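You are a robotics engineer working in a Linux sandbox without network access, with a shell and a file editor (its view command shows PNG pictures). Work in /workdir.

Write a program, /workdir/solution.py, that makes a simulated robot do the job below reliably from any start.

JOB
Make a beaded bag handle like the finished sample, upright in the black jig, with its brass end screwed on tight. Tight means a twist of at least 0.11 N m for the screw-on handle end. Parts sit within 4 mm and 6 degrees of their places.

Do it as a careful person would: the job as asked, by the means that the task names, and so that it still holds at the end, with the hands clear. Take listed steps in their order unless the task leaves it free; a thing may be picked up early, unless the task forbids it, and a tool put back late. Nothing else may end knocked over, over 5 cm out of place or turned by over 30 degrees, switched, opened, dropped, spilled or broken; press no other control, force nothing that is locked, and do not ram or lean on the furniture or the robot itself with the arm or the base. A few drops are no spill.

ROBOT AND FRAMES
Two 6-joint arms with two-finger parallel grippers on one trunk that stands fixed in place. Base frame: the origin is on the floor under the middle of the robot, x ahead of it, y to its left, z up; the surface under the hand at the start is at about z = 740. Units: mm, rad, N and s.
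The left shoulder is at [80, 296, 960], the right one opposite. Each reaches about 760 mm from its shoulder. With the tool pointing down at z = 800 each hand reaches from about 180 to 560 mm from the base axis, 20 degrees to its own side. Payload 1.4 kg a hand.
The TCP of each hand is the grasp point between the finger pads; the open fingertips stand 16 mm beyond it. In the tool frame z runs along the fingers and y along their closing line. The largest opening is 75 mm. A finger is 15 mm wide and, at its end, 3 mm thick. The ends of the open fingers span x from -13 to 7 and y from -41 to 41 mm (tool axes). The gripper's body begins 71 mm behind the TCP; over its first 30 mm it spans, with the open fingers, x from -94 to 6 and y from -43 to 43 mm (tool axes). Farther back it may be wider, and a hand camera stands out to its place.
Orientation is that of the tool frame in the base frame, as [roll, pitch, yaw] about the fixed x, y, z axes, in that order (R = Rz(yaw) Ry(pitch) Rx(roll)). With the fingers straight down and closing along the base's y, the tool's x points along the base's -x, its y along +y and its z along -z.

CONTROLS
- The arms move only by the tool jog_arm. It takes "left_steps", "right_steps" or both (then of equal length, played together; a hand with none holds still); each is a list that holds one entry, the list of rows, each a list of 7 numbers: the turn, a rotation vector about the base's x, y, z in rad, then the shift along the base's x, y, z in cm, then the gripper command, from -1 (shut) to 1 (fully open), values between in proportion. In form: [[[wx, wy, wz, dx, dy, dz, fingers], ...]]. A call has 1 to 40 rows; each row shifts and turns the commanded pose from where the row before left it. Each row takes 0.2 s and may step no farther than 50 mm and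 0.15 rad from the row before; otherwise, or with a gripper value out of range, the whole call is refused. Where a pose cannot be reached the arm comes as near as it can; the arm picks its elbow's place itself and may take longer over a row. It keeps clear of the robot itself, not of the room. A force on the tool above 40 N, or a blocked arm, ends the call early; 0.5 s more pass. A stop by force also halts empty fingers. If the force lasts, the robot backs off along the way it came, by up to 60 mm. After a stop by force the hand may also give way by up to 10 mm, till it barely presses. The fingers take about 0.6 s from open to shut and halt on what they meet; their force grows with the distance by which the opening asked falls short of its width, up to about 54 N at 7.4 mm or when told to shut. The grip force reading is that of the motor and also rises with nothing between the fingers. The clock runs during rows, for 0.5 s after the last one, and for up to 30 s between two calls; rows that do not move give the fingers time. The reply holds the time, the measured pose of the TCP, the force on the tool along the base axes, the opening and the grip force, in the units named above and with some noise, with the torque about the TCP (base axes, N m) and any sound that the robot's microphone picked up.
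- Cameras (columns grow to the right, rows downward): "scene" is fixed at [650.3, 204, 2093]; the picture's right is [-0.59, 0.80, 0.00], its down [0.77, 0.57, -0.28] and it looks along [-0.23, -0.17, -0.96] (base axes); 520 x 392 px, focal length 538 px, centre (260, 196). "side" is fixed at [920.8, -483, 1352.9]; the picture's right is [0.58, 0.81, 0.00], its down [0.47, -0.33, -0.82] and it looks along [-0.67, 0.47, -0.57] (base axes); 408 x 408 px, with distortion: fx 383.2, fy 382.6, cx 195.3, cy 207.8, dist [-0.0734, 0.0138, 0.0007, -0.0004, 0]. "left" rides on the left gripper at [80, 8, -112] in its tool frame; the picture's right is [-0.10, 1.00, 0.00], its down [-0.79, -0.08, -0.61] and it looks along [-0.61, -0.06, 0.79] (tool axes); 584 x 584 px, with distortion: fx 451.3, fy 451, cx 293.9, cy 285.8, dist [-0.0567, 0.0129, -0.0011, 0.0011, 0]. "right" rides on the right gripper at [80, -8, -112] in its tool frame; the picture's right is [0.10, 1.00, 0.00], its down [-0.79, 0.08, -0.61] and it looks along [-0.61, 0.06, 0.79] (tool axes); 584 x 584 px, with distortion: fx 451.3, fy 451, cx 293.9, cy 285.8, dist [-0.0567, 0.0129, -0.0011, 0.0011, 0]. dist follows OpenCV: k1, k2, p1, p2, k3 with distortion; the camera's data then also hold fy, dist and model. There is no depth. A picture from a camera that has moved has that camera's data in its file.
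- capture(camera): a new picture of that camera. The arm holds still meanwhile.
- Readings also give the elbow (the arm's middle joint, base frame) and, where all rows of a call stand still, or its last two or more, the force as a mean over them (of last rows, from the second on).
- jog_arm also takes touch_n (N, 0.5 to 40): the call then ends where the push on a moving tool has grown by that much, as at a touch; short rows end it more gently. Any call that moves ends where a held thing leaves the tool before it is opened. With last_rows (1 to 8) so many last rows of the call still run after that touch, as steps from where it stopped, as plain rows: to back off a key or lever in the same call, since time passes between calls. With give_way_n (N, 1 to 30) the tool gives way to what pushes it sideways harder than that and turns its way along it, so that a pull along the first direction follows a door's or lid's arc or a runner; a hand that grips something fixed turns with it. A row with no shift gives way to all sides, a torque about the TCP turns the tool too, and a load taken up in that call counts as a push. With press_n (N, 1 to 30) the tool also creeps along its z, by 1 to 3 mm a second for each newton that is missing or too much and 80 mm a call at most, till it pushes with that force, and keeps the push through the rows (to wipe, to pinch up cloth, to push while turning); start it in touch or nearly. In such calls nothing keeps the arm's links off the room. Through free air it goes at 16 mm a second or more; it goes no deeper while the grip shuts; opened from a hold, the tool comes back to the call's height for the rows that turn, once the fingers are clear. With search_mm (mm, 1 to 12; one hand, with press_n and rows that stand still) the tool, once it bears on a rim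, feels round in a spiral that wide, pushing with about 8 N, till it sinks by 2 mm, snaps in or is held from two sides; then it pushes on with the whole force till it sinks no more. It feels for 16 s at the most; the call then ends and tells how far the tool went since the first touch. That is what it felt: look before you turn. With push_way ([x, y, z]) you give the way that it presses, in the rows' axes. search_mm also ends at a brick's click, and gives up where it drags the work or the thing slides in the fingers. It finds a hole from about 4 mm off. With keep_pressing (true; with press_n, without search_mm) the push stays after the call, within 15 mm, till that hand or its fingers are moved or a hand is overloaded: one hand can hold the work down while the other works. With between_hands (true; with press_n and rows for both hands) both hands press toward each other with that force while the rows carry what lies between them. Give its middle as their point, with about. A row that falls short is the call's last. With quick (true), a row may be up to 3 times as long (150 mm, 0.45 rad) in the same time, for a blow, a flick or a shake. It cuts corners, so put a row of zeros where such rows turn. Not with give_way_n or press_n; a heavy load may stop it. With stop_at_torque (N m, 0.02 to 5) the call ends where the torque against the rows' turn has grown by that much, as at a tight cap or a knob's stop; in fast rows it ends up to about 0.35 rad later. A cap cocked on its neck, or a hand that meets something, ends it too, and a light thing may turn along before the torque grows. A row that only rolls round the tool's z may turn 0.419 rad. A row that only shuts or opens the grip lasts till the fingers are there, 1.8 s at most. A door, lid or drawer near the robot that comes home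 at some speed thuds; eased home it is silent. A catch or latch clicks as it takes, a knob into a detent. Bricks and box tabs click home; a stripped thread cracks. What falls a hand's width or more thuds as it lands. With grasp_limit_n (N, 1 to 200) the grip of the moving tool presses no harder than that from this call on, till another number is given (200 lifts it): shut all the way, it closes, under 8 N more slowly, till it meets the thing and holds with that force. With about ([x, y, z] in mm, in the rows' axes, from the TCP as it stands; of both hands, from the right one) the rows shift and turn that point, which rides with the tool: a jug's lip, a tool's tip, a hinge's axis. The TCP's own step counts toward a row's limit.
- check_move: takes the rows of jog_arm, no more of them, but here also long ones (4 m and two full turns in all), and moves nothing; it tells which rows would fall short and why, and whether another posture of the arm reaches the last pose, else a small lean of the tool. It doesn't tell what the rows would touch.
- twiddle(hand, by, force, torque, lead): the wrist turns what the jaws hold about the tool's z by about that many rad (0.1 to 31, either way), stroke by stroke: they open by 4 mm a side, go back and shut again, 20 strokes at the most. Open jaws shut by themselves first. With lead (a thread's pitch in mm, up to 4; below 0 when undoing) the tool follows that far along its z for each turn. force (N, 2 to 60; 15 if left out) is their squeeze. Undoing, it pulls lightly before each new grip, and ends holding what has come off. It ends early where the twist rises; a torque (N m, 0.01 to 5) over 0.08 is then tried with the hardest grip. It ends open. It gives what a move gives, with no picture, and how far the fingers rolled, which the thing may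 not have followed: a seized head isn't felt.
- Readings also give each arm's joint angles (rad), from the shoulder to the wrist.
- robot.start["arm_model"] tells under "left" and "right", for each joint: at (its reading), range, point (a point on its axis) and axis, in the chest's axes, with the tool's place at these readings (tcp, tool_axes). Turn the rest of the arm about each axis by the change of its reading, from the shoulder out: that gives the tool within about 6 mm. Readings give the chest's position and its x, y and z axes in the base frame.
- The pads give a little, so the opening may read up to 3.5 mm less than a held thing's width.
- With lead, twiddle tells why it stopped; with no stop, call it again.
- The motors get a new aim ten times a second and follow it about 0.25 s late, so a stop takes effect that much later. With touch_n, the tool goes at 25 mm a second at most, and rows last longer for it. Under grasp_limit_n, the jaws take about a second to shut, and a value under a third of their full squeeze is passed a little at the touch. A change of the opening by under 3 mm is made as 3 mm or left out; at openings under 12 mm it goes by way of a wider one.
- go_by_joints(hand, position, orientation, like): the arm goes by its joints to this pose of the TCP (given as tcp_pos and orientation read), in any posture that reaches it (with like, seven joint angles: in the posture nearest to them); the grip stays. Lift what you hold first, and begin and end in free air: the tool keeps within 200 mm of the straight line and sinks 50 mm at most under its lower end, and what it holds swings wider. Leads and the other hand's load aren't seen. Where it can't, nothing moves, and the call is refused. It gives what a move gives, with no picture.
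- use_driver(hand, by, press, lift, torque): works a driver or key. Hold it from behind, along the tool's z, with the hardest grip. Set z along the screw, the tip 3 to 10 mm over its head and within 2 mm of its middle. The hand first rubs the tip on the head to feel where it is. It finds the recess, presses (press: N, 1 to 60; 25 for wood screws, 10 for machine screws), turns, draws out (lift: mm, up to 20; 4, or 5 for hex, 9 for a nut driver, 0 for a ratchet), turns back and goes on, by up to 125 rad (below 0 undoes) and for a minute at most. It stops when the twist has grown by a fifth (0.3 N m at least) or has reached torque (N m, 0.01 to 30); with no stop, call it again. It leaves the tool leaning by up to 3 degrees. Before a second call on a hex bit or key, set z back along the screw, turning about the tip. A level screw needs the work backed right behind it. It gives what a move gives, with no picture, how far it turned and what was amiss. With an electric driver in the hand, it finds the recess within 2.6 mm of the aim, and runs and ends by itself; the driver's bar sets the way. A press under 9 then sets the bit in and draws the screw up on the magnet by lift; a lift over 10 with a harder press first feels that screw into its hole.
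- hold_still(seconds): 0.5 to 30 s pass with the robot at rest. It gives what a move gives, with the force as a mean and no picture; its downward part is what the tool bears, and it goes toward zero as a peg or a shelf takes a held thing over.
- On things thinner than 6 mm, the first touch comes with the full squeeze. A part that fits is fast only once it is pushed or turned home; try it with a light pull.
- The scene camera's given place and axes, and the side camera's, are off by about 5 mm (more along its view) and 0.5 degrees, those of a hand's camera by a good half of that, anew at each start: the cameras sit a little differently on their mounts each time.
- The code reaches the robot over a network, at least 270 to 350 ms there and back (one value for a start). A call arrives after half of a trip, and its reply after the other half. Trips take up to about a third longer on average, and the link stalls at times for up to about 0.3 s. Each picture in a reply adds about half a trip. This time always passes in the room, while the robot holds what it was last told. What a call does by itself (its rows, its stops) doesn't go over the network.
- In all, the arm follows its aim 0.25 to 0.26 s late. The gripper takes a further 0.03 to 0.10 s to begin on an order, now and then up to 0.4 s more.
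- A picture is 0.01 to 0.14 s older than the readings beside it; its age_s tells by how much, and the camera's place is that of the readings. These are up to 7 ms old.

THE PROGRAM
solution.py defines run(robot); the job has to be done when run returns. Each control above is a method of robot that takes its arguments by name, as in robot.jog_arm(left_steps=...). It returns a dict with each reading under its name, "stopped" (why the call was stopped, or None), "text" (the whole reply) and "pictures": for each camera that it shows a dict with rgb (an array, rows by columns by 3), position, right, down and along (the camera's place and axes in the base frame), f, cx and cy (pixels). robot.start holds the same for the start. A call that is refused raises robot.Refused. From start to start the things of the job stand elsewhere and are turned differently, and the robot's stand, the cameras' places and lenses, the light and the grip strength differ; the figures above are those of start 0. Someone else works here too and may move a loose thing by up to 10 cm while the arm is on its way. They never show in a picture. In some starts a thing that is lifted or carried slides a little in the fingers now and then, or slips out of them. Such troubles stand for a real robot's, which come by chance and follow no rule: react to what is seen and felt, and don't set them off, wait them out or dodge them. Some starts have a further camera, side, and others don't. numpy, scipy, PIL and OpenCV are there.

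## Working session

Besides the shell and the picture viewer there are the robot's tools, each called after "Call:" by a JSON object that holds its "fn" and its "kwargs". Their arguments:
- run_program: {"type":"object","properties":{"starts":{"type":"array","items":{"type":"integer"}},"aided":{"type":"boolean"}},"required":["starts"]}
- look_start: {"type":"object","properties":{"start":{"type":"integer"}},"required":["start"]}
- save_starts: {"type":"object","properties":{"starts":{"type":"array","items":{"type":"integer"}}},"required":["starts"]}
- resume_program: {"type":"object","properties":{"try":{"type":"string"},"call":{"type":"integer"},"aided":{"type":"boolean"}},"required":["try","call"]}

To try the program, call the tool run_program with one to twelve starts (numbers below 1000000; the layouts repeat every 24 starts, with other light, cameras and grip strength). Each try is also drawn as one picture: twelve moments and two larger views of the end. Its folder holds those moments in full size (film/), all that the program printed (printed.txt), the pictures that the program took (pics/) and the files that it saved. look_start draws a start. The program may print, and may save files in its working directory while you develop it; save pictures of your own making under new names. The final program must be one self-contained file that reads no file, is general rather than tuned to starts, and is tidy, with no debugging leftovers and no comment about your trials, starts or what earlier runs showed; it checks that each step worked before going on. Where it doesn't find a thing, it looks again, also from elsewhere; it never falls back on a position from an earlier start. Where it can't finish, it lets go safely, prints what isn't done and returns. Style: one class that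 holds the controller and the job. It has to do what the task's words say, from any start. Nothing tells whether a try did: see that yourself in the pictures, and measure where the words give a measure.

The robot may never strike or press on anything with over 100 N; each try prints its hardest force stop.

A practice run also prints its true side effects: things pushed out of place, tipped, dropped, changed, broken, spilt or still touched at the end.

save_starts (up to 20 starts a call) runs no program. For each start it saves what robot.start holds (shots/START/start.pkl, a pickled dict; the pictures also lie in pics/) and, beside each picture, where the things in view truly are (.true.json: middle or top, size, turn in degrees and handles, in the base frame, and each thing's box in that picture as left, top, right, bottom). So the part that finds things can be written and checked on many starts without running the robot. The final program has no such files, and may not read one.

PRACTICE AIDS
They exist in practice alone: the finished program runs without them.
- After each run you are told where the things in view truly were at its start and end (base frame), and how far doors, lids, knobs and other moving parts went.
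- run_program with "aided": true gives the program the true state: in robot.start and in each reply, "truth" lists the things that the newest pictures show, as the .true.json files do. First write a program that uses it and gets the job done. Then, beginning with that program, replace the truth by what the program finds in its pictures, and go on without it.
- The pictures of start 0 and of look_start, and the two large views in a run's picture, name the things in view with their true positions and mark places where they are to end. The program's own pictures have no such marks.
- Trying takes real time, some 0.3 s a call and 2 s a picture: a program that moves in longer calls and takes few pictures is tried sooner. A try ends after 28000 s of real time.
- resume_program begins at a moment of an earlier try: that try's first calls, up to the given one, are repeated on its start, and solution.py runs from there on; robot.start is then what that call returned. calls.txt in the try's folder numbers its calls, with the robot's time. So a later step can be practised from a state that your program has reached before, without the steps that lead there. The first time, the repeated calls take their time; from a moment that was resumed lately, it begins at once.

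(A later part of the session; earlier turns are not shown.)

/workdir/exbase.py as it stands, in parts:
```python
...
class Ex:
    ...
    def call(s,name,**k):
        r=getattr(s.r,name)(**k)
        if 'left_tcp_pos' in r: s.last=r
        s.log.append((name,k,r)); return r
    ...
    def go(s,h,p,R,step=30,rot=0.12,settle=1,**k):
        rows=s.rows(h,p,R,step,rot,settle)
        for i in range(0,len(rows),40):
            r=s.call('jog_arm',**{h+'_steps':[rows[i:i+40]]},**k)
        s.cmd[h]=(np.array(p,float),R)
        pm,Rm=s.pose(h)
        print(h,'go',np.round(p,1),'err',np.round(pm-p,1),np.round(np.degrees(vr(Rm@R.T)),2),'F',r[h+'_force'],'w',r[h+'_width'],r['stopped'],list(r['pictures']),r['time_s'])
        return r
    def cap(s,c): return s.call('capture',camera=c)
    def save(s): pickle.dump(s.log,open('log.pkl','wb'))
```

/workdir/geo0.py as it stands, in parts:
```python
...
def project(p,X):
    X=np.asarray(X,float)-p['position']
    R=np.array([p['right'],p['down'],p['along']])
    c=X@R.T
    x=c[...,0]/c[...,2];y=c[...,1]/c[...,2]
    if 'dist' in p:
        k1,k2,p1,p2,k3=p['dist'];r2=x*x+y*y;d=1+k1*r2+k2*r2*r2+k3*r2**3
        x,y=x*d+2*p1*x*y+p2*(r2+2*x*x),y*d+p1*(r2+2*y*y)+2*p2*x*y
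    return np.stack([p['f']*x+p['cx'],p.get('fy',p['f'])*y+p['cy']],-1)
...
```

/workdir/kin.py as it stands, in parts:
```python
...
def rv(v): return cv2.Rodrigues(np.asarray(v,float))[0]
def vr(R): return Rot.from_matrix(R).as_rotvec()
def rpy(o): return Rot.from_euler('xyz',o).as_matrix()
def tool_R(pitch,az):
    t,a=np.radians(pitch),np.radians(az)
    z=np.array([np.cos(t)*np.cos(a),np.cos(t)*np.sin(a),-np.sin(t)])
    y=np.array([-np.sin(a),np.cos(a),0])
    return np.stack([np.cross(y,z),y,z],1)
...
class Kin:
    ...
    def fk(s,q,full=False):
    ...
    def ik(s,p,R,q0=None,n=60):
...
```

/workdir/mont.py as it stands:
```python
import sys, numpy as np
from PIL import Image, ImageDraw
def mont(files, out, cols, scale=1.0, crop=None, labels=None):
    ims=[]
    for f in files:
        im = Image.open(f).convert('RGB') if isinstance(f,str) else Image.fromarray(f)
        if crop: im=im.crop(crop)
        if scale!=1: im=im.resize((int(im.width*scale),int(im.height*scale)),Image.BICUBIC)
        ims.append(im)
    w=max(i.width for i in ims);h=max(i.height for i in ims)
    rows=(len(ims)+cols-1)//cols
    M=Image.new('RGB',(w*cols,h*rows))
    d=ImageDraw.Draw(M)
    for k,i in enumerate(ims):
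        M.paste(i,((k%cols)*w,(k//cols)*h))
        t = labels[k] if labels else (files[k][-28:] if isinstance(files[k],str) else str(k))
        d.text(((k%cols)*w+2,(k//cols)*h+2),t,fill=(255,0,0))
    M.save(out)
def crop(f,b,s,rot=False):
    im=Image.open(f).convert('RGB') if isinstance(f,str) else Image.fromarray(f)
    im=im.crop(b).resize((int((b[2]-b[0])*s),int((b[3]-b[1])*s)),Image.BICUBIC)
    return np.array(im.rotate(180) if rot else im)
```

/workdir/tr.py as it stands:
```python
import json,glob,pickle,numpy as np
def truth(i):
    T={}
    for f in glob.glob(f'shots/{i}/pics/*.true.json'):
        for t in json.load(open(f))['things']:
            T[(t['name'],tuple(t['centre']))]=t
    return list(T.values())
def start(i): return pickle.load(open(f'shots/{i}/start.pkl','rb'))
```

View /workdir/v/a.png

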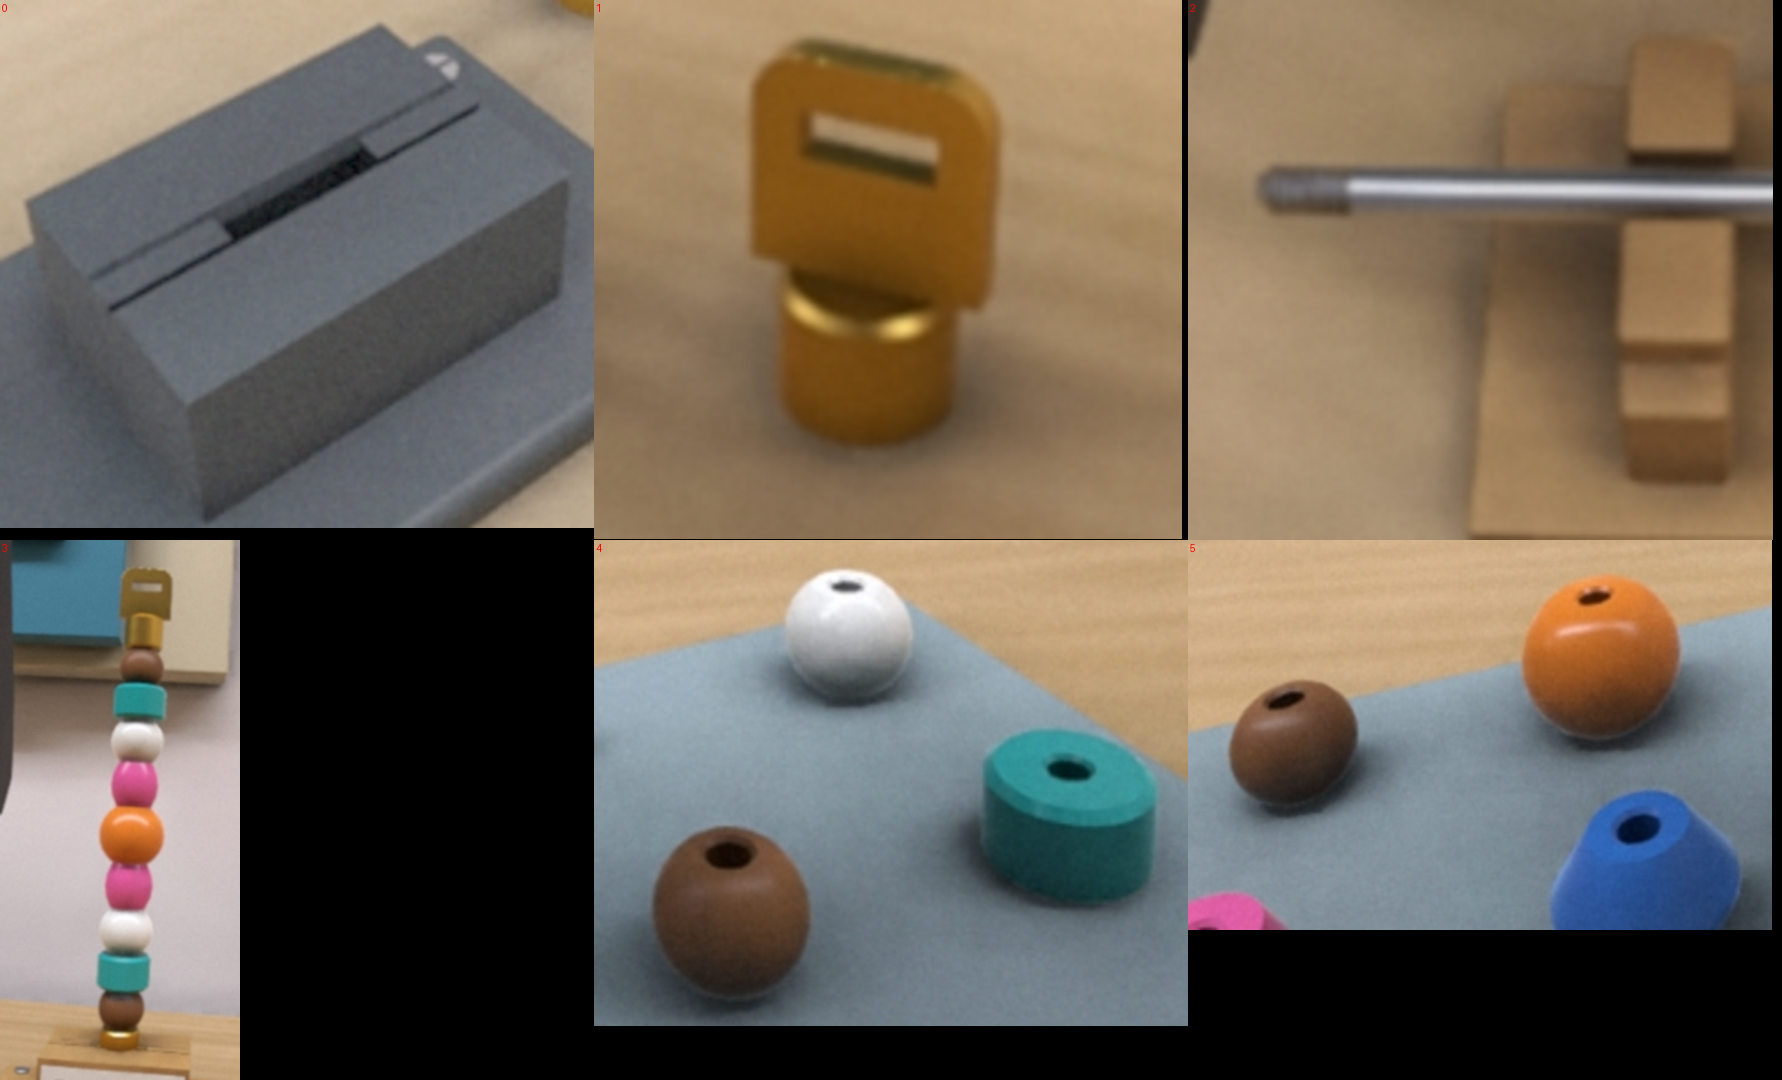

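```bash
cd /workdir; cat > e2.py <<'E'
def run(robot):
    e=Ex(robot)
    T={t['name']:t for t in robot.start['truth']}
    B=np.array(T['bead board']['centre'])
    rng=np.random.default_rng(int(B[0]))
    def view(h,tgt,dist,pitch,az,roll=0):
        R=tool_R(pitch,az)@rv([0,0,np.radians(roll)])
        d=R@np.array([-0.37,0,0.93]); cam=np.array(tgt)-d*dist
        p=cam-R@np.array([80,0,-112])
        q,err=e.K[h].ik(p,R,e.q(h))
        if err>1 or p[2]<815 or p[0]<230: return False
        p0,R0=e.cmd[h]
        e.go(h,p,R,step=40,rot=0.14); e.cap(h); return True
    try:
        e.go('right',[300,-330,950],tool_R(80,0))
        n=0
        while n<16:
            n+=view('left',B+[rng.uniform(-20,20),rng.uniform(-20,20),0],rng.uniform(230,380),rng.uniform(45,95),rng.uniform(-50,50),rng.uniform(-15,15))
        n=0
        while n<8:
            n+=view('left',[550,0,760],rng.uniform(200,330),rng.uniform(35,90),rng.uniform(-70,10),rng.uniform(-15,15))
        e.go('left',[300,330,950],tool_R(80,0))
        n=0
        while n<16:
            n+=view('right',[550,0,760],rng.uniform(200,330),rng.uniform(35,90),rng.uniform(-20,80),rng.uniform(-15,15))
        for g in (0.5,0,-0.5,-1):
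            e.g['right']=g; e.g['left']=g
            e.call('jog_arm',left_steps=[[[0,0,0,0,0,0,g]]*3],right_steps=[[[0,0,0,0,0,0,g]]*3]); e.cap('right'); e.cap('left')
    finally: e.save()
E
cat kin.py exbase.py e2.py > solution.py
```

```text
(no output)
```

Call:
{"fn": "run_program", "kwargs": {"starts": [0,4,9], "aided": true}}

```text
start 0: the program ran to its end; ended at 132 s after 94 calls; force stops 0; side effects: none; picture: runs/005_start0/film.png
truly, at the start (base frame, mm): handle rod middle [501.0, -250.0, 766.0], turned -158.0 degrees; small round bead middle [406.0, 242.0, 759.0], turned -75.0 degrees; drum bead middle [320.0, 334.0, 757.0], turned -75.0 degrees; round bead middle [478.0, 204.0, 760.0], turned -75.0 degrees; barrel bead middle [362.0, 174.0, 760.0], turned -75.0 degrees; large round bead middle [450.0, 311.0, 763.0], turned -75.0 degrees; barrel bead middle [378.0, 349.0, 760.0], turned -75.0 degrees; round bead middle [334.0, 281.0, 760.0], turned -75.0 degrees; drum bead middle [420.0, 189.0, 757.0], turned -75.0 degrees; small round bead middle [436.0, 364.0, 759.0], turned -75.0 degrees; screw-on handle end middle [587.0, -98.0, 759.0], turned -88.0 degrees; disc bead middle [348.0, 227.0, 755.0], turned -75.0 degrees; bicone bead middle [392.0, 296.0, 760.0], turned -75.0 degrees; bead board middle [399.0, 269.0, 748.0], turned -75.0 degrees; rod rest middle [497.0, -243.0, 755.0], turned -68.0 degrees
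truly, at the end (base frame, mm): handle rod middle [501.0, -250.0, 766.0], turned -158.0 degrees; small round bead middle [406.0, 242.0, 759.0], turned -75.0 degrees; drum bead middle [320.0, 334.0, 757.0], turned -75.0 degrees; round bead middle [478.0, 204.0, 760.0], turned -75.0 degrees; barrel bead middle [362.0, 174.0, 760.0], turned -75.0 degrees; large round bead middle [450.0, 311.0, 763.0], turned -75.0 degrees; barrel bead middle [378.0, 349.0, 760.0], turned -75.0 degrees; round bead middle [334.0, 281.0, 760.0], turned -75.0 degrees; drum bead middle [420.0, 189.0, 757.0], turned -75.0 degrees; small round bead middle [436.0, 364.0, 759.0], turned -75.0 degrees; screw-on handle end middle [587.0, -98.0, 759.0], turned -88.0 degrees; rod rest middle [497.0, -243.0, 755.0], turned -68.0 degrees; bicone bead middle [392.0, 296.0, 760.0], turned -75.0 degrees; disc bead middle [348.0, 227.0, 755.0], turned -75.0 degrees; bead board middle [399.0, 269.0, 748.0], turned -75.0 degrees; sample handle middle [810.0, -130.0, 874.0], turned -90.0 degrees
.5
left go [460.5 -11.  909.3] err [-1.9  0.8  2.7] [ 0.03 -0.22 -0.17] F [0.6, -2.6, 1.2] w 75.0 None [] 55.4
left go [492.2  30.9 903.1] err [-1.5  0.6  2. ] [-0.07 -0.01  0.37] F [-6.5, 4.8, -2.6] w 75.0 None [] 58.1
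left go [507.7 134.3 859.9] err [-2.   1.1  0.7] [0.08 0.17 0.2 ] F [-2.6, 0.0, -0.2] w 75.0 None [] 61.3
left go [455.9  -3.  835.9] err [-1.2  0.7  2.7] [-0.3  -0.04 -0.05] F [0.7, 1.0, 0.3] w 75.0 None [] 65.2
left go [428.4  88.  857.2] err [-0.9 -0.4  0. ] [-0.3  -0.02  0.56] F [0.5, -0.8, -0.2] w 75.0 None [] 68.0
left go [486.1  71.5 880.7] err [-3.4  0.7  1.2] [ 0.22 -0.17  0.53] F [-1.9, 0.2, -0.7] w 75.0 None [] 70.2
left go [300 330 950] err [ 0.1 -0.9 -0.2] [0.02 0.2  0.21] F [2.1, 0.5, 0.7] w 75.0 None [] 73.9
right go [495.8 -39.4 878.1] err [1.  0.1 2.8] [ 0.02 -0.15 -0.3 ] F [-1.7, -1.3, 0.1] w 75.0 None [] 76.8
right go [ 513.5 -136.2  855. ] err [ 0.  -0.7  2. ] [-0.11 -0.32 -0.17] F [-3.0, -0.2, -0.2] w 75.0 None [] 79.5
right go [527.1  -2.3 838.7] err [2.2 1.1 4.4] [ 0.54 -0.77  0.02] F [-0.8, -1.4, -0.3] w 75.0 None [] 83.2
right go [502.2 -72.1 838.9] err [ 0.1 -0.1 -3.3] [-0.43  0.43 -0.16] F [1.3, 0.3, -0.6] w 75.0 None [] 86.6
right go [527.1 -79.7 894.8] err [ 0.8 -0.8  1.4] [ 0.2  -0.26 -0.32] F [-3.5, -2.1, -0.7] w 75.0 None [] 88.8
right go [487.2 -14.  820.8] err [1.3 1.  3.6] [ 0.29 -0.22 -0.03] F [0.4, 0.3, 0.4] w 75.0 None [] 91.8
right go [528.9 -51.  847.7] err [0.9 0.5 1.5] [-0.07 -0.11  0.08] F [-0.3, 0.1, -0.7] w 75.0 None [] 94.9
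right go [531.7 -72.3 844.1] err [-0.1 -0.6 -4.5] [-0.47  0.31 -0.33] F [2.5, 0.8, -0.4] w 75.0 None [] 96.9
right go [479.7  -6.5 852.9] err [ 1.6 -0.2  0.8] [-0.01  0.14  0.22] F [-1.2, -1.4, 1.0] w 75.0 None [] 100.5
right go [497.  -84.6 873.2] err [-0.3  0.4 -1.2] [-0.33  0.12 -0.23] F [-0.4, 0.0, -0.9] w 75.0 None [] 103.8
right go [427.7 -14.9 868.8] err [ 0.9 -1.1 -1.8] [0.12 0.26 0.22] F [0.1, 0.7, 0.0] w 75.0 None [] 107.2
right go [434.1  27.4 901.9] err [ 1.3 -0.7  1.4] [ 0.07  0.15 -0.14] F [-1.6, -1.5, -0.8] w 75.0 None [] 109.4
right go [509.2 -20.5 865.7] err [ 1.8 -0.3  1.7] [-0.02 -0.21 -0.11] F [-2.2, -2.0, -0.6] w 75.0 None [] 112.2
right go [447.9 -18.2 827.1] err [ 0.9 -0.8 -1.5] [-0.31  0.31  0.14] F [1.1, 0.2, -1.0] w 75.0 None [] 115.1
right go [521.9 -42.7 859.3] err [0.1 1.8 1.6] [ 0.05 -0.25  0.05] F [-6.7, -3.4, 0.0] w 75.0 None [] 118.3
right go [496.  -68.1 875.1] err [ 1.   0.6 -2.2] [-0.33  0.01  0.05] F [0.6, -0.4, -0.6] w 75.0 None [] 120.4

start 4: the program ran to its end; ended at 124 s after 94 calls; force stops 0; side effects: none; picture: runs/005_start4/film.png
truly, at the start (base frame, mm): handle rod middle [490.0, -231.0, 766.0], turned -160.0 degrees; small round bead middle [498.0, 196.0, 759.0], turned -78.0 degrees; drum bead middle [416.0, 291.0, 757.0], turned -78.0 degrees; round bead middle [568.0, 155.0, 760.0], turned -78.0 degrees; barrel bead middle [451.0, 130.0, 760.0], turned -78.0 degrees; large round bead middle [545.0, 263.0, 763.0], turned -78.0 degrees; barrel bead middle [474.0, 304.0, 760.0], turned -78.0 degrees; round bead middle [427.0, 237.0, 760.0], turned -78.0 degrees; drum bead middle [509.0, 143.0, 757.0], turned -78.0 degrees; small round bead middle [533.0, 317.0, 759.0], turned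 -78.0 degrees; screw-on handle end middle [497.0, -87.0, 759.0], turned -104.0 degrees; rod rest middle [487.0, -225.0, 755.0], turned -70.0 degrees; disc bead middle [439.0, 184.0, 755.0], turned -78.0 degrees; bicone bead middle [486.0, 250.0, 760.0], turned -78.0 degrees; bead board middle [492.0, 223.0, 748.0], turned -78.0 degrees
truly, at the end (base frame, mm): handle rod middle [490.0, -231.0, 766.0], turned -160.0 degrees; small round bead middle [498.0, 196.0, 759.0], turned -78.0 degrees; drum bead middle [416.0, 291.0, 757.0], turned -78.0 degrees; round bead middle [568.0, 155.0, 760.0], turned -78.0 degrees; barrel bead middle [451.0, 130.0, 760.0], turned -78.0 degrees; large round bead middle [545.0, 263.0, 763.0], turned -78.0 degrees; barrel bead middle [474.0, 304.0, 760.0], turned -78.0 degrees; round bead middle [427.0, 237.0, 760.0], turned -78.0 degrees; drum bead middle [509.0, 143.0, 757.0], turned -78.0 degrees; small round bead middle [533.0, 317.0, 759.0], turned -78.0 degrees; screw-on handle end middle [497.0, -87.0, 759.0], turned -104.0 degrees; disc bead middle [439.0, 184.0, 755.0], turned -78.0 degrees; bead board middle [492.0, 223.0, 748.0], turned -78.0 degrees; rod rest middle [487.0, -225.0, 755.0], turned -70.0 degrees; bicone bead middle [486.0, 250.0, 760.0], turned -78.0 degrees; sample handle middle [810.0, -130.0, 874.0], turned -90.0 degrees
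 [487.3 106.9 875.9] err [ 0.5 -0.1  1.1] [ 0.15 -0.52  0.18] F [-2.4, -0.1, 0.5] w 74.9 None [] 54.1
left go [481.8  72.3 900.6] err [1.5 1.  1. ] [ 0.11 -0.23 -0.14] F [-2.5, 1.2, -0.2] w 74.9 None [] 56.2
left go [502.9   2.8 837.4] err [-0.1  0.   2.1] [-0.11 -0.05 -0.43] F [-0.9, 1.3, 1.8] w 74.9 None [] 58.8
left go [502.9   6.8 868.4] err [ 1.1 -0.3  2.5] [0.21 0.04 0.03] F [3.6, -3.6, 0.7] w 74.9 None [] 60.9
left go [532.1  41.5 865.1] err [ 1.   0.6 -0. ] [ 0.14 -0.32  0.01] F [0.1, 0.4, 1.0] w 74.9 None [] 63.8
left go [513.2  12.8 845.6] err [ 1.9  2.  -2.7] [ 0.13  0.53 -0.31] F [0.0, -0.2, -0.6] w 74.9 None [] 67.0
left go [300 330 950] err [ 1.8  2.6 -0.8] [ 0.43 -0.31 -0.01] F [0.7, -1.6, -1.4] w 74.9 None [] 71.4
right go [518.3   2.  836.4] err [-2.3  0.7 -2.2] [-0.1   0.27 -0.06] F [2.4, 0.7, -0.5] w 74.9 None [] 74.7
right go [451.7 -31.1 896. ] err [-0.9  0.9 -4.9] [-0.23  0.48 -0.25] F [1.3, 1.1, 1.2] w 74.9 None [] 76.9
right go [479.9 -99.  872.3] err [ 0.4  1.  -1.1] [-0.17  0.09 -0.15] F [0.1, 0.9, -0.3] w 74.9 None [] 79.9
right go [ 514.9 -100.6  919.5] err [ 0.3 -0.3  3. ] [ 0.28 -0.3  -0.37] F [-0.4, 0.2, -1.3] w 74.9 None [] 82.1
right go [494.8 -50.1 845.6] err [ 0.1 -0.6 -3.4] [-0.14  0.58  0.34] F [1.6, 0.2, 0.1] w 74.9 None [] 84.5
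right go [428.5   3.2 904.8] err [-0.8 -1.5  1.7] [0.05 0.03 0.32] F [-1.1, -0.6, 0.0] w 74.9 None [] 87.2
right go [497.1 -20.3 823.7] err [2.2 1.  5.1] [ 0.29 -0.31 -0.29] F [0.0, 0.0, 1.6] w 74.9 None [] 89.4
right go [449.8  -6.7 833.7] err [-0.2 -0.1 -1.2] [-0.28  0.3   0.19] F [3.8, 3.2, -0.2] w 74.9 None [] 91.4
right go [3.941e+02 2.000e-01 8.600e+02] err [ 0.8  0.2 -1.8] [0.11 0.39 0.17] F [1.8, 0.5, 0.3] w 74.9 None [] 93.4
right go [506.9  10.7 835.3] err [1.5 0.6 3.3] [ 0.16 -0.08  0.28] F [-6.4, -4.5, -1.0] w 74.9 None [] 95.5
right go [471.  -55.8 874.4] err [-1.   1.2 -0.8] [-0.33  0.35 -0.1 ] F [-1.6, -0.9, -0.6] w 74.9 None [] 98.4
right go [543.3 -37.9 841.7] err [-2.9  0.9 -1.9] [-0.28  0.3  -0.13] F [-4.5, -2.2, -1.1] w 74.9 None [] 101.1
right go [507.  -80.3 820.7] err [-1.7  0.2 -2.4] [-0.34  0.43 -0.21] F [3.8, 1.6, -2.6] w 74.9 None [] 103.5
right go [452.9 -52.6 851. ] err [-1.2  0.3 -2.3] [-0.15  0.24  0.3 ] F [-0.4, -1.3, -0.3] w 74.9 None [] 106.3
right go [ 504.  -131.   829.5] err [0.1 0.2 2.7] [-0.01 -0.14 -0.28] F [0.2, -0.2, -0.6] w 74.9 None [] 109.2
right go [435.3   8.9 840. ] err [-1.7  0.1  3. ] [ 0.08 -0.13  0.27] F [-0.8, -0.7, 0.8] w 74.9 None [] 112.7

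start 9: the program ran to its end; ended at 130 s after 94 calls; force stops 0; side effects: none; picture: runs/005_start9/film.png
truly, at the start (base frame, mm): handle rod middle [380.0, -251.0, 766.0], turned -159.0 degrees; small round bead middle [515.0, 281.0, 759.0], turned -59.0 degrees; drum bead middle [407.0, 344.0, 757.0], turned -59.0 degrees; round bead middle [595.0, 264.0, 760.0], turned -59.0 degrees; barrel bead middle [492.0, 203.0, 760.0], turned -59.0 degrees; large round bead middle [538.0, 359.0, 763.0], turned -59.0 degrees; barrel bead middle [459.0, 375.0, 760.0], turned -59.0 degrees; round bead middle [436.0, 297.0, 760.0], turned -59.0 degrees; drum bead middle [543.0, 234.0, 757.0], turned -59.0 degrees; small round bead middle [510.0, 406.0, 759.0], turned -59.0 degrees; screw-on handle end middle [509.0, -168.0, 759.0], turned -82.0 degrees; rod rest middle [377.0, -244.0, 755.0], turned -69.0 degrees; bicone bead middle [487.0, 328.0, 760.0], turned -59.0 degrees; disc bead middle [464.0, 250.0, 755.0], turned -59.0 degrees; bead board middle [501.0, 304.0, 748.0], turned -59.0 degrees
truly, at the end (base frame, mm): handle rod middle [380.0, -251.0, 766.0], turned -159.0 degrees; small round bead middle [515.0, 281.0, 759.0], turned -59.0 degrees; drum bead middle [407.0, 344.0, 757.0], turned -59.0 degrees; round bead middle [595.0, 264.0, 760.0], turned -59.0 degrees; barrel bead middle [492.0, 203.0, 760.0], turned -59.0 degrees; large round bead middle [538.0, 359.0, 763.0], turned -59.0 degrees; barrel bead middle [459.0, 375.0, 760.0], turned -59.0 degrees; round bead middle [436.0, 297.0, 760.0], turned -59.0 degrees; drum bead middle [543.0, 234.0, 757.0], turned -59.0 degrees; small round bead middle [510.0, 406.0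, 759.0], turned -59.0 degrees; screw-on handle end middle [509.0, -168.0, 759.0], turned -82.0 degrees; disc bead middle [464.0, 250.0, 755.0], turned -59.0 degrees; bicone bead middle [487.0, 328.0, 760.0], turned -59.0 degrees; rod rest middle [377.0, -244.0, 755.0], turned -69.0 degrees; bead board middle [501.0, 304.0, 748.0], turned -59.0 degrees; sample handle middle [810.0, -130.0, 874.0], turned -90.0 degrees
  1.6 -3.3] [ 0.01  0.23 -0.02] F [0.5, -0.2, 0.5] w 75.0 None [] 60.6
left go [4.479e+02 5.000e-01 9.087e+02] err [-1.6  2.   0.1] [-0.4  -0.08  0.06] F [-1.2, 1.5, 0.1] w 75.0 None [] 62.8
left go [489.   -9.1 837.2] err [-0.2  1.4  3. ] [-0.39 -0.14  0.04] F [0.3, 0.4, 0.2] w 75.0 None [] 64.9
left go [449.4  34.6 876.6] err [-0.4 -0.9 -3.3] [-0.23 -0.14  0.35] F [1.1, -1.4, -0.4] w 75.0 None [] 67.9
left go [499.4  -8.6 841.6] err [-0.2  2.  -0.3] [-0.12 -0.31  0.19] F [2.5, -2.0, 0.2] w 75.0 None [] 70.7
left go [516.2  41.  851.3] err [-1.4 -0.3  0.7] [-0.2  -0.22  0.18] F [-1.5, 1.8, 0.2] w 75.0 None [] 74.2
left go [300 330 950] err [-0.6  0.6 -2.9] [-0.2  -0.2   0.06] F [0.8, 0.1, 0.4] w 75.0 None [] 78.4
right go [ 520.1 -106.1  833.6] err [ 0.4 -0.6  2.9] [ 0.07 -0.41 -0.35] F [-1.2, 0.3, 0.4] w 75.0 None [] 81.8
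right go [465.6 -23.5 858.9] err [-0.5 -2.1  2. ] [-0.06 -0.1   0.08] F [-4.4, -3.0, -0.1] w 75.0 None [] 85.0
right go [479.9 -88.8 878.1] err [-1.1  0.  -2.9] [-0.25  0.35 -0.05] F [2.8, 0.9, -0.6] w 75.0 None [] 87.8
right go [482.1 -12.4 838. ] err [ 0.3 -0.1  3.1] [ 0.15 -0.38  0.16] F [-1.7, -2.6, -0.1] w 75.0 None [] 90.6
right go [ 494.3 -143.8  876.9] err [-1.5 -0.3  2.4] [-0.36 -0.43 -0.1 ] F [-1.4, -0.2, 0.0] w 75.0 None [] 93.5
right go [504.1 -57.5 871.3] err [-1.6 -1.3  3.3] [ 0.08 -0.45  0.4 ] F [-2.0, -1.4, -0.4] w 75.0 None [] 95.7
right go [503.6 -62.2 862. ] err [-0.9 -0.8 -1.4] [-0.23  0.13  0.21] F [2.0, 2.2, 0.2] w 75.0 None [] 97.5
right go [468.1 -58.6 869.2] err [-0.5 -0.6 -1.4] [-0.41  0.08  0.28] F [1.1, -0.4, 0.6] w 75.0 None [] 99.7
right go [466.3 -12.5 862.1] err [-0.4  0.2  3.1] [-0.02 -0.2   0.47] F [-1.2, -0.2, 0.7] w 75.0 None [] 102.0
right go [503.6  -3.  835. ] err [-1.4  0.8  3.1] [-0.35 -0.24  0.33] F [-0.8, -1.5, -0.3] w 75.0 None [] 104.4
right go [523.4 -58.2 843.4] err [-0.1  1.1  2.7] [ 0.06 -0.49 -0.1 ] F [-2.1, -0.8, -0.1] w 75.0 None [] 107.7
right go [ 513.9 -131.2  879.4] err [ 1.5  1.7 -1.5] [-0.22  0.01 -0.32] F [0.1, -0.4, -0.9] w 75.0 None [] 109.9
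right go [515.5 -73.  815.7] err [2.2 0.9 2.8] [-0.22 -0.54 -0.1 ] F [3.6, 0.6, -0.7] w 75.0 None [] 112.3
right go [ 479.7 -117.6  868.4] err [-0.5  1.  -1.3] [-0.14  0.08  0.26] F [-3.5, -0.3, -1.0] w 75.0 None [] 114.2
right go [455.8 -72.3 868.9] err [-0.1 -0.9 -2.5] [-0.21  0.14  0.32] F [1.9, -0.4, 0.8] w 75.0 None [] 116.5
right go [474.    5.9 855.4] err [ 0.8 -1.   2.4] [ 0.11 -0.07  0.06] F [-4.5, -4.3, 0.0] w 75.0 None [] 119.0
```

```bash
cd /workdir
cat > vis.py <<'E'
import numpy as np, cv2
from kin import *
class View:
    def __init__(s,pic):
        s.pic=pic; s.rgb=pic['rgb']; s.h,s.w=s.rgb.shape[:2]
        U,_,V=np.linalg.svd(np.array([pic['right'],pic['down'],pic['along']],float).T); s.R=U@V
        s.p=np.array(pic['position'],float); s.p0=s.p.copy(); s.R0=s.R.copy()
        s.f=pic['f']; s.K=np.array([[s.f,0,pic['cx']],[0,pic.get('fy',s.f),pic['cy']],[0,0,1.]]); s.dist=np.array(pic.get('dist',[0]*5),float)
        s.img=cv2.GaussianBlur(np.sqrt(s.rgb.astype(np.float32)/255+0.01),(0,0),0.7)
    def cam(s,X): return (np.asarray(X,float)-s.p)@s.R
    def px(s,X):
        c=s.cam(X); z=np.maximum(c[...,2],1); x=c[...,0]/z; y=c[...,1]/z
        k1,k2,p1,p2,_=s.dist; r2=np.minimum(x*x+y*y,2.0); d=1+k1*r2+k2*r2*r2
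        return np.stack([s.K[0,0]*(x*d+2*p1*x*y+p2*(r2+2*x*x))+s.K[0,2]+OFF,s.K[1,1]*(y*d+p1*(r2+2*y*y)+2*p2*x*y)+s.K[1,2]+OFF],-1)
    def ray(s,uv):
        n=cv2.undistortPoints(np.asarray(uv,float).reshape(-1,1,2)-OFF,s.K,s.dist).reshape(-1,2)
        d=np.c_[n,np.ones(len(n))]@s.R.T
        return (d/np.linalg.norm(d,axis=1)[:,None]).reshape(np.shape(uv)[:-1]+(3,))
    def sample(s,uv,img=None):
        uv=np.asarray(uv,np.float32)
        return cv2.remap(s.img if img is None else img,uv[...,0],uv[...,1],cv2.INTER_LINEAR,borderMode=cv2.BORDER_REPLICATE)
OFF=-0.5
def lathe(prof,n=48):
    a=np.linspace(0,2*np.pi,n,endpoint=False)
    return np.concatenate([np.c_[r*np.cos(a),r*np.sin(a),np.full(n,z)] for r,z in prof])
def box(x,y,z): return np.array([[a,b,c] for a in x for b in y for c in z],float)
def hull(v,X):
    c=v.cam(X); n=(c[:,:2]/np.maximum(c[:,2:],5)*1000).astype(np.float32)
    idx=cv2.convexHull(n,returnPoints=False).ravel()
    return idx,n[idx].astype(float)/1000
def outline(v,X,step=3.0):
    idx,n=hull(v,X); idx=np.r_[idx,idx[0]]; n=np.r_[n,n[:1]]
    L=np.linalg.norm(np.diff(n,axis=0),axis=1)*v.f; C=np.r_[0,np.cumsum(L)]
    t=np.arange(step/2,C[-1],step); k=np.searchsorted(C,t)-1; a=((t-C[k])/L[k])
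    A,B=X[idx[k]],X[idx[k+1]]
    za,zb=v.cam(A)[:,2],v.cam(B)[:,2]; a=(a*za/(a*za+(1-a)*zb))[:,None]
    P=A+(B-A)*a; N=np.cross(B-A,P-v.p); N/=np.linalg.norm(N,axis=1)[:,None]
    return P,N,idx[k],idx[k+1],a
def inside(v,X,P,margin=0):
    _,n=hull(v,X); c=v.cam(P); q=c[:,:2]/np.maximum(c[:,2:],5)
    e=np.roll(n,-1,0)-n; e/=np.linalg.norm(e,axis=1)[:,None]
    d=(q[:,None,0]-n[None,:,0])*e[None,:,1]-(q[:,None,1]-n[None,:,1])*e[None,:,0]
    return d.max(1)*v.f<margin
def edges(v,P,N,w,img=None):
    mm=v.cam(P)[:,2]/v.f; t=np.arange(-w-1,w+1.01,0.5)
    uv=v.px(P[:,None]+N[:,None]*(t[None,:]*mm[:,None])[...,None])
    ok=((uv>1)&(uv<[v.w-2,v.h-2])).all((1,2))
    I=v.sample(uv,img); I=I.reshape(len(P),len(t),-1)
    g=np.linalg.norm(I[:,2:]-I[:,:-2],axis=2); t=t[1:-1]
    k=1+np.argmax((g*np.exp(-0.5*(t/(0.8*w))**2))[:,1:-1],1); i=np.arange(len(P))
    a,b,c=g[i,k-1],g[i,k],g[i,k+1]
    s=t[k]+0.5*np.clip(0.5*(a-c)/np.minimum(a-2*b+c,-1e-6),-1,1)
    return s,mm,np.where(ok,b,0)
def draw(v,Xs,im=None,col=(255,0,0),S=1):
    if im is None: im=cv2.resize(v.rgb,None,fx=S,fy=S,interpolation=cv2.INTER_CUBIC)
    for X in Xs:
        P=outline(v,X,2.0)[0]; uv=(v.px(P)+0.5)*S-0.5
        for u in uv:
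            if 0<=u[0]<im.shape[1]-1 and 0<=u[1]<im.shape[0]-1: im[int(round(u[1])),int(round(u[0]))]=col
    return im
E
cat > cal1.py <<'E'
import pickle,sys
from vis import *; from mont import *
np.set_printoptions(precision=2,suppress=True,linewidth=170)
def load(run):
    L=pickle.load(open(run+'/log.pkl','rb')); out=[]; last=L[0][2]; prev=last
    for n,k,r in L[1:]:
        if n=='capture': out.append((k['camera'],r['pictures'][k['camera']],last,prev))
        else: prev=last; last=r
    return L[0][2],out
def holes(v):
    g=v.rgb.max(2).astype(np.float32); g=cv2.GaussianBlur(g,(0,0),0.8)
    c=cv2.morphologyEx(g,cv2.MORPH_CLOSE,cv2.getStructuringElement(cv2.MORPH_ELLIPSE,(23,23)))
    r=g/c; n,lab,st,ce=cv2.connectedComponentsWithStats((r<0.55).astype(np.uint8))
    return np.array([ce[i] for i in range(1,n) if 8<st[i,4]<400 and c[int(ce[i,1]),int(ce[i,0])]>70 and st[i,4]>0.55*st[i,2]*st[i,3]]).reshape(-1,2)
def boardpts(T):
    B=[t for t in T if t['name'].endswith('bead')]
    X=np.array([t['centre'] for t in B]); b=[t for t in T if t['name']=='bead board'][0]
    R=rv([0,0,np.radians(b['yaw'])]); l=(X-b['centre'])@R
    l[:,0]=np.round(l[:,0]/55-0.5)*55+27.5; l[:,1]=np.round(l[:,1]/60)*60; l[:,2]=0
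    r=Rot.align_vectors((X-X.mean(0))*[1,1,0],l-l.mean(0))[0].as_matrix()
    Y=(l-l.mean(0))@r.T+X.mean(0); Y[:,2]=[750+t['size'][2]/2 for t in B]
    return B,Y
if __name__=='__main__':
  for run in sys.argv[1:]:
    s,C=load(run); B,Y=boardpts(s['truth']); top=Y.copy(); top[:,2]=2*Y[:,2]-750
    res=[]
    for h,pic,r,prev in C[:16]:
        v=View(pic); H=holes(v); uv=v.px(top)
        best=(0,None)
        for a in H:
            for b in uv:
                if np.linalg.norm(a-b)<80:
                    d=np.linalg.norm((uv+a-b)[:,None]-H[None],axis=2).min(1); sc=np.exp(-(d/12)**2).sum()
                    if sc>best[0]: best=(sc,a-b)
        sh=best[1]
        for thr in (20,5,2):
            D=np.linalg.norm((uv+sh)[:,None]-H[None],axis=2); m=D.min(1)<thr
            if m.sum()<5: break
            _,r0,t0=cv2.solvePnP(top[m],H[D.argmin(1)[m]]-OFF,v.K,v.dist,vr(v.R.T).reshape(3,1),(-v.R.T@v.p).reshape(3,1),True)
            v.R=rv(r0.ravel()).T; v.p=-v.R@t0.ravel(); uv=v.px(top); sh=0
        if m.sum()<5: continue
        e=np.linalg.norm(uv[m]-H[D.argmin(1)[m]],axis=1)
        dR=v.R@v.R0.T; tcp=np.array(r[h+'_tcp_pos']); Rt=rpy(r[h+'_orientation'])
        dt=v.p+dR@(tcp-v.p0)-tcp
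        print(m.sum(),round(e.mean(),2),'q',np.array(r[h+'_joint angles'])[J],'dtcp',dt,'rot',np.degrees(vr(dR)),'tool',np.degrees(vr(dR))@Rt)
E
python3 cal1.py runs/005_start0 runs/005_start4 runs/005_start9
```

```text
11 0.16 q [0.38 0.08 2.03 0.91 1.9  1.03] dtcp [2.38 0.88 4.04] rot [ 0.15 -1.61 -0.42] tool [ 0.96 -1.36  0.01]
10 0.18 q [-0.1  -0.35  2.46  0.64  1.39 -0.29] dtcp [ 2.06 -0.01  4.57] rot [ 0.61 -1.75 -0.41] tool [-0.72 -1.52  0.87]
9 0.16 q [0.01 0.46 1.73 0.95 1.57 0.76] dtcp [2.66 2.67 2.  ] rot [ 0.44 -1.78 -0.58] tool [ 0.89 -1.61  0.58]
9 0.12 q [ 0.19 -0.3   2.62  0.33  1.74  0.4 ] dtcp [1.93 0.43 5.92] rot [ 0.46 -1.67 -0.18] tool [ 0.09 -1.72  0.26]
9 0.15 q [0.14 0.26 1.82 1.   1.62 0.65] dtcp [3.05 1.33 2.63] rot [ 0.27 -1.71 -0.57] tool [ 0.65 -1.62  0.52]
9 0.25 q [-0.19 -0.29  2.62  0.34  1.31 -0.38] dtcp [ 2.02 -0.45  5.47] rot [ 0.73 -1.58 -0.41] tool [-0.73 -1.31  0.98]
11 0.17 q [ 0.23 -0.25  2.34  0.74  1.71  0.62] dtcp [2.49 0.98 4.32] rot [ 0.32 -1.73 -0.37] tool [ 0.52 -1.68  0.34]
9 0.08 q [ 0.51 -0.42  2.53  0.62  1.93  0.57] dtcp [ 2.14 -1.01  4.98] rot [ 0.24 -1.77 -0.3 ] tool [ 0.12 -1.8   0.16]
9 0.39 q [ 0.14  0.37  1.53  1.28  1.58 -0.59] dtcp [ 2.14 -3.29  1.51] rot [ 0.03 -2.03 -0.65] tool [-1.4  -1.49  0.61]
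10 0.22 q [0.59 0.11 2.13 0.82 2.1  1.67] dtcp [0.62 1.21 4.3 ] rot [ 0.21 -1.64 -0.37] tool [ 1.4  -0.92 -0.24]
11 0.16 q [ 0.06 -0.34  2.43  0.66  1.58 -0.19] dtcp [ 2.68 -1.15  4.57] rot [ 0.43 -1.68 -0.56] tool [-0.59 -1.57  0.71]
10 0.2 q [0.12 0.18 1.99 0.82 1.64 0.15] dtcp [ 3.37 -0.89  3.49] rot [ 0.31 -1.57 -0.64] tool [-0.16 -1.61  0.6 ]
11 0.2 q [ 0.01  0.11  2.12  0.71  1.54 -0.  ] dtcp [ 2.82 -0.29  3.52] rot [ 0.44 -1.71 -0.57] tool [-0.33 -1.68  0.71]
9 0.46 q [ 0.14  0.52  1.66  1.02  1.6  -0.48] dtcp [ 3.27 -1.94  1.36] rot [ 0.03 -2.   -0.46] tool [-1.23 -1.6   0.38]
11 0.18 q [0.44 0.32 1.79 0.81 1.95 0.86] dtcp [-1.45 -5.24  1.01] rot [-0.44 -3.46  1.02] tool [ 1.29 -2.79 -1.94]
10 0.41 q [0.17 0.67 1.24 1.16 1.62 0.29] dtcp [-1.69 -4.44 -1.18] rot [ 0.97 -2.82  0.93] tool [-0.69 -2.89 -0.95]
9 0.17 q [0.18 0.77 1.13 1.2  1.63 1.1 ] dtcp [-0.88 -3.26 -1.13] rot [ 0.54 -3.38  0.93] tool [ 2.3  -2.48 -1.09]
9 0.17 q [0.15 0.66 1.4  0.95 1.59 0.17] dtcp [-2.44 -3.6  -0.26] rot [ 0.64 -3.05  0.79] tool [-0.69 -3.06 -0.7 ]
9 0.27 q [0.21 0.64 1.46 0.96 1.73 1.14] dtcp [-0.71 -4.61 -0.11] rot [ 0.5  -3.44  0.99] tool [ 2.25 -2.47 -1.38]
7 0.16 q [-0.19 -0.14  2.33  0.5   1.15 -0.86] dtcp [-3.69  0.87  2.59] rot [ 1.18 -2.59  1.14] tool [-2.86 -0.98  0.47]
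11 0.16 q [0.21 0.64 1.27 1.16 1.59 0.3 ] dtcp [-2.36 -3.08 -1.22] rot [ 0.53 -3.2   1.02] tool [-0.32 -3.23 -0.99]
10 0.59 q [ 0.12  0.21  2.33 -0.05  1.53 -0.11] dtcp [-3.88 -2.26  5.26] rot [-0.01 -3.09  1.15] tool [-1.3  -2.97 -0.58]
10 0.2 q [-0.18  0.09  2.05  0.69  1.16 -1.14] dtcp [-2.77  1.54  2.1 ] rot [ 1.41 -2.38  0.9 ] tool [-2.87 -0.03  0.52]
11 0.64 q [ 0.07  0.27  1.92  0.65  1.35 -0.88] dtcp [-2.98  1.19  2.07] rot [ 0.77 -3.12  1.15] tool [-3.25 -1.03 -0.1 ]
11 0.12 q [0.12 0.29 1.51 1.21 1.55 0.05] dtcp [-2.46 -1.85 -0.85] rot [ 0.61 -3.21  0.95] tool [-0.94 -3.18 -0.74]
10 0.17 q [ 0.32 -0.11  2.08  0.79  1.69  0.34] dtcp [-2.57 -4.12  2.  ] rot [-0.13 -3.3   1.25] tool [-0.2  -3.32 -1.18]
10 0.23 q [0.2  0.53 1.66 0.68 1.61 0.1 ] dtcp [-2.56 -3.95  1.15] rot [ 0.43 -2.99  0.94] tool [-0.93 -2.92 -0.75]
11 0.14 q [0.22 0.41 1.47 1.11 1.63 0.16] dtcp [-2.04 -3.36 -0.23] rot [ 0.52 -3.14  1.14] tool [-0.86 -3.07 -1.11]
11 0.39 q [0.11 0.46 1.6  0.86 1.76 0.46] dtcp [-0.98  3.2   1.13] rot [-0.77  2.24 -0.34] tool [0.04 2.34 0.51]
8 0.36 q [-0.03  0.54  1.56  0.88  1.56 -0.28] dtcp [0.64 0.49 2.55] rot [-1.03  1.78 -0.32] tool [1.48 1.45 0.14]
10 0.49 q [0.08 0.45 1.72 0.74 1.72 0.36] dtcp [-0.66  3.63  1.3 ] rot [-0.81  2.28 -0.25] tool [0.21 2.4  0.34]
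11 0.5 q [0.2  0.07 1.98 0.74 1.78 0.31] dtcp [0.44 3.22 0.83] rot [-0.3   2.43 -0.17] tool [0.05 2.43 0.36]
10 0.72 q [0.07 0.33 1.94 0.46 1.68 0.22] dtcp [-0.37  2.1   0.17] rot [-0.61  2.33 -0.6 ] tool [0.42 2.39 0.5 ]
8 0.77 q [-0.25  0.36  2.06  0.34  1.06 -1.12] dtcp [ 1.34 -2.09  1.24] rot [-1.56  1.14 -0.42] tool [ 1.7  -0.61 -0.78]
9 0.61 q [0.03 0.34 1.8  0.75 1.71 0.38] dtcp [-0.27  3.23  1.75] rot [-1.01  2.43 -0.31] tool [0.17 2.62 0.35]
9 0.3 q [-0.04  0.8   1.18  1.07  1.51 -0.46] dtcp [0.94 0.57 1.73] rot [-1.2   1.54 -0.3 ] tool [1.75 0.92 0.1 ]
10 0.27 q [0.05 0.47 1.48 1.09 1.67 0.73] dtcp [-0.76  3.15  2.55] rot [-0.83  2.31 -0.03] tool [-0.79  2.32  0.16]
11 0.28 q [-0.15  0.42  1.51  1.08  1.4  -1.06] dtcp [ 1.55 -0.99  1.27] rot [-1.74  1.36 -0.35] tool [ 2.16 -0.56 -0.13]
10 0.23 q [0.14 0.51 1.35 1.19 1.71 0.83] dtcp [-1.42  4.42  2.42] rot [-0.79  2.14 -0.14] tool [-0.72  2.14  0.31]
10 0.23 q [-0.04  0.67  1.02  1.46  1.59 -0.44] dtcp [2.   0.76 2.07] rot [-1.45  1.26 -0.21] tool [1.81 0.6  0.26]
5 0.38 q [-0.43  0.33  2.11  0.35  0.92 -1.02] dtcp [ 3.4  -1.87  1.76] rot [-1.76  1.22 -0.99] tool [ 2.25 -0.22 -0.69]
8 0.28 q [0.34 0.11 2.09 0.65 2.03 1.2 ] dtcp [-2.83  5.1  -1.36] rot [-0.    2.32 -0.11] tool [-1.59  1.46  0.87]
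5 0.51 q [ 0.19  0.05  2.5  -0.06  1.93  0.5 ] dtcp [-1.34  1.1  -2.78] rot [ 0.23  2.06 -0.3 ] tool [-0.64  1.8   0.86]
10 0.6 q [ 0.01  0.77  1.07  1.34  1.58 -0.56] dtcp [2.34 0.58 2.89] rot [-1.31  1.5  -0.23] tool [1.9  0.56 0.29]
```

```bash
cd /workdir; cat > cal2.py <<'E'
from cal1 import *
from scipy.optimize import least_squares
def pnp(run):
    s,C=load(run); B,Y=boardpts(s['truth']); top=Y.copy(); top[:,2]=2*Y[:,2]-750-0.7
    out=[]
    for h,pic,r,prev in C[:16]:
        v=View(pic); H=holes(v); uv=v.px(top)
        best=(0,None)
        for a in H:
            for b in uv:
                if np.linalg.norm(a-b)<80:
                    d=np.linalg.norm((uv+a-b)[:,None]-H[None],axis=2).min(1); sc=np.exp(-(d/12)**2).sum()
                    if sc>best[0]: best=(sc,a-b)
        sh=best[1]
        for thr in (20,5,2,1):
            D=np.linalg.norm((uv+sh)[:,None]-H[None],axis=2); m=D.min(1)<thr
            if m.sum()<5: break
            _,r0,t0=cv2.solvePnP(top[m],H[D.argmin(1)[m]]-OFF,v.K,v.dist,vr(v.R.T).reshape(3,1),(-v.R.T@v.p).reshape(3,1),True)
            v.R=rv(r0.ravel()).T; v.p=-v.R@t0.ravel(); uv=v.px(top); sh=0
        if m.sum()>=7: out.append((v,top[m],H[D.argmin(1)[m]],r,prev))
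    return s,out
for run in sys.argv[1:]:
    s,O=pnp(run); K=Kin(s['arm_model']['left']); h='left'
    pre=[]
    for v,X,U,r,prev in O:
        q=np.array(r[h+'_joint angles'])[J]; p,R,P,A=K.fk(q,True)
        pt,Rt=np.array(r[h+'_tcp_pos']),rpy(r[h+'_orientation'])
        pre.append((q,P,A,pt,Rt,np.sign(q-np.array(prev[h+'_joint angles'])[J]),np.linalg.norm(p-pt)))
    print('fk diff',np.array([p[-1] for p in pre]))
    print('cam in tool',np.array([(v.p0-p[3])@p[4] for (v,*_),p in zip(O,pre)]).mean(0),np.array([(v.p0-p[3])@p[4] for (v,*_),p in zip(O,pre)]).std(0))
    for mode in (0,1,2):
        def f(x):
            res=[]
            for (v,X,U,r,prev),(q,P,A,pt,Rt,sg,_) in zip(O,pre):
                dq=x[:6].copy()
                if mode>=1:
                    com=pt-Rt[:,2]*130-Rt[:,0]*44
                    dq+=x[12:18]*np.einsum('ij,ij->i',A,np.cross(com-P,[0,0,-1]))/300
                if mode>=2: dq+=x[18:24]*sg
                dq=np.radians(dq)
                w=dq@A; dt=dq@np.cross(A,pt-P); dR=rv(w)
                v.R=dR@rv(Rt@np.radians(x[9:12]))@v.R0; v.p=pt+dt+dR@(v.p0-pt+Rt@x[6:9])
                res.append((v.px(X)-U).ravel())
            return np.r_[np.concatenate(res)/0.25,x[:6]/3,x[6:9]/4,x[9:12]/0.5,x[12:]/1]
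        o=least_squares(f,np.zeros(24),loss='soft_l1'); x=o.x
        print(mode,'rms px',round(np.sqrt((o.fun[:-24]**2).mean())*0.25,2),'off',x[:6],'cam',x[6:12],'sag',x[12:18],'back',x[18:])
E
python3 cal2.py runs/005_start0 runs/005_start4 runs/005_start9
```

```text
fk diff [0.68 0.49 0.23 0.48 0.48 0.27 0.26 0.33 0.39 0.22 0.22 0.3  0.25 0.28]
cam in tool [  80.74    7.81 -111.15] [0.22 0.43 0.22]
0 rms px 0.92 off [ 0.18 -0.03  0.01 -0.57  0.29 -1.22] cam [ 0.42 -1.78 -0.87  0.05 -1.04 -0.85] sag [0. 0. 0. 0. 0. 0.] back [0. 0. 0. 0. 0. 0.]
1 rms px 0.61 off [ 0.17 -1.91  1.01 -1.9   0.32 -0.53] cam [-3.18 -0.86 -3.89 -0.04 -0.29 -0.13] sag [-0.    1.14  0.5   0.53 -2.03 -0.02] back [0. 0. 0. 0. 0. 0.]
2 rms px 0.38 off [ 0.28 -1.65  0.64 -1.8   0.43 -0.59] cam [-2.77 -0.75 -3.96  0.01 -0.29 -0.3 ] sag [-0.    1.    0.77 -0.36 -0.91  0.02] back [-0.07 -0.1  -0.14 -0.14  0.01  0.06]
fk diff [0.5  0.71 0.3  0.52 0.55 0.16 0.61 0.22 0.19 0.53 0.48 0.25 0.44 0.4 ]
cam in tool [  79.67    8.23 -110.8 ] [0.4  0.39 0.18]
0 rms px 2.37 off [ 0.8   0.13 -0.37 -0.86  1.14  1.84] cam [10.04  1.74  1.99  0.12 -1.69  0.18] sag [0. 0. 0. 0. 0. 0.] back [0. 0. 0. 0. 0. 0.]
1 rms px 0.84 off [ 0.73 -4.66  2.75 -2.77  1.17  1.1 ] cam [ 4.08 -1.67  2.89 -0.14 -0.51 -0.44] sag [ 0.    1.97 -0.2   0.74  9.75  0.01] back [0. 0. 0. 0. 0. 0.]
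2 rms px 0.59 off [ 0.56 -4.89  2.48 -2.94  1.03 -0.22] cam [ 4.28 -4.45  2.66 -0.14 -0.53 -1.55] sag [ 0.    2.12  0.31  0.87 10.67 -0.02] back [-0.14  0.05  0.07  0.08 -0.12 -0.03]
fk diff [0.56 0.58 0.33 0.58 0.36 0.61 0.46 0.25 0.55 0.26 0.25 0.29 0.5 ]
cam in tool [  79.63    7.99 -110.65] [0.4  0.38 0.23]
0 rms px 1.05 off [-0.51  0.38  0.73  0.2  -1.37 -1.23] cam [-6.66 -0.41 -6.63 -0.44  0.36 -0.58] sag [0. 0. 0. 0. 0. 0.] back [0. 0. 0. 0. 0. 0.]
1 rms px 0.79 off [-0.45  1.41 -1.49  1.16 -1.31 -0.46] cam [-4.36  1.21 -4.3  -0.39  0.02  0.07] sag [-0.   -0.38  1.08  1.62 -3.51 -0.01] back [0. 0. 0. 0. 0. 0.]
2 rms px 0.65 off [-0.46  2.05 -2.32  1.46 -1.34  0.27] cam [-3.03  3.2  -4.82 -0.31 -0.1   0.8 ] sag [ 0.   -0.5   1.37  0.99 -5.58 -0.02] back [-0.08 -0.03 -0.   -0.01 -0.01  0.02]
```

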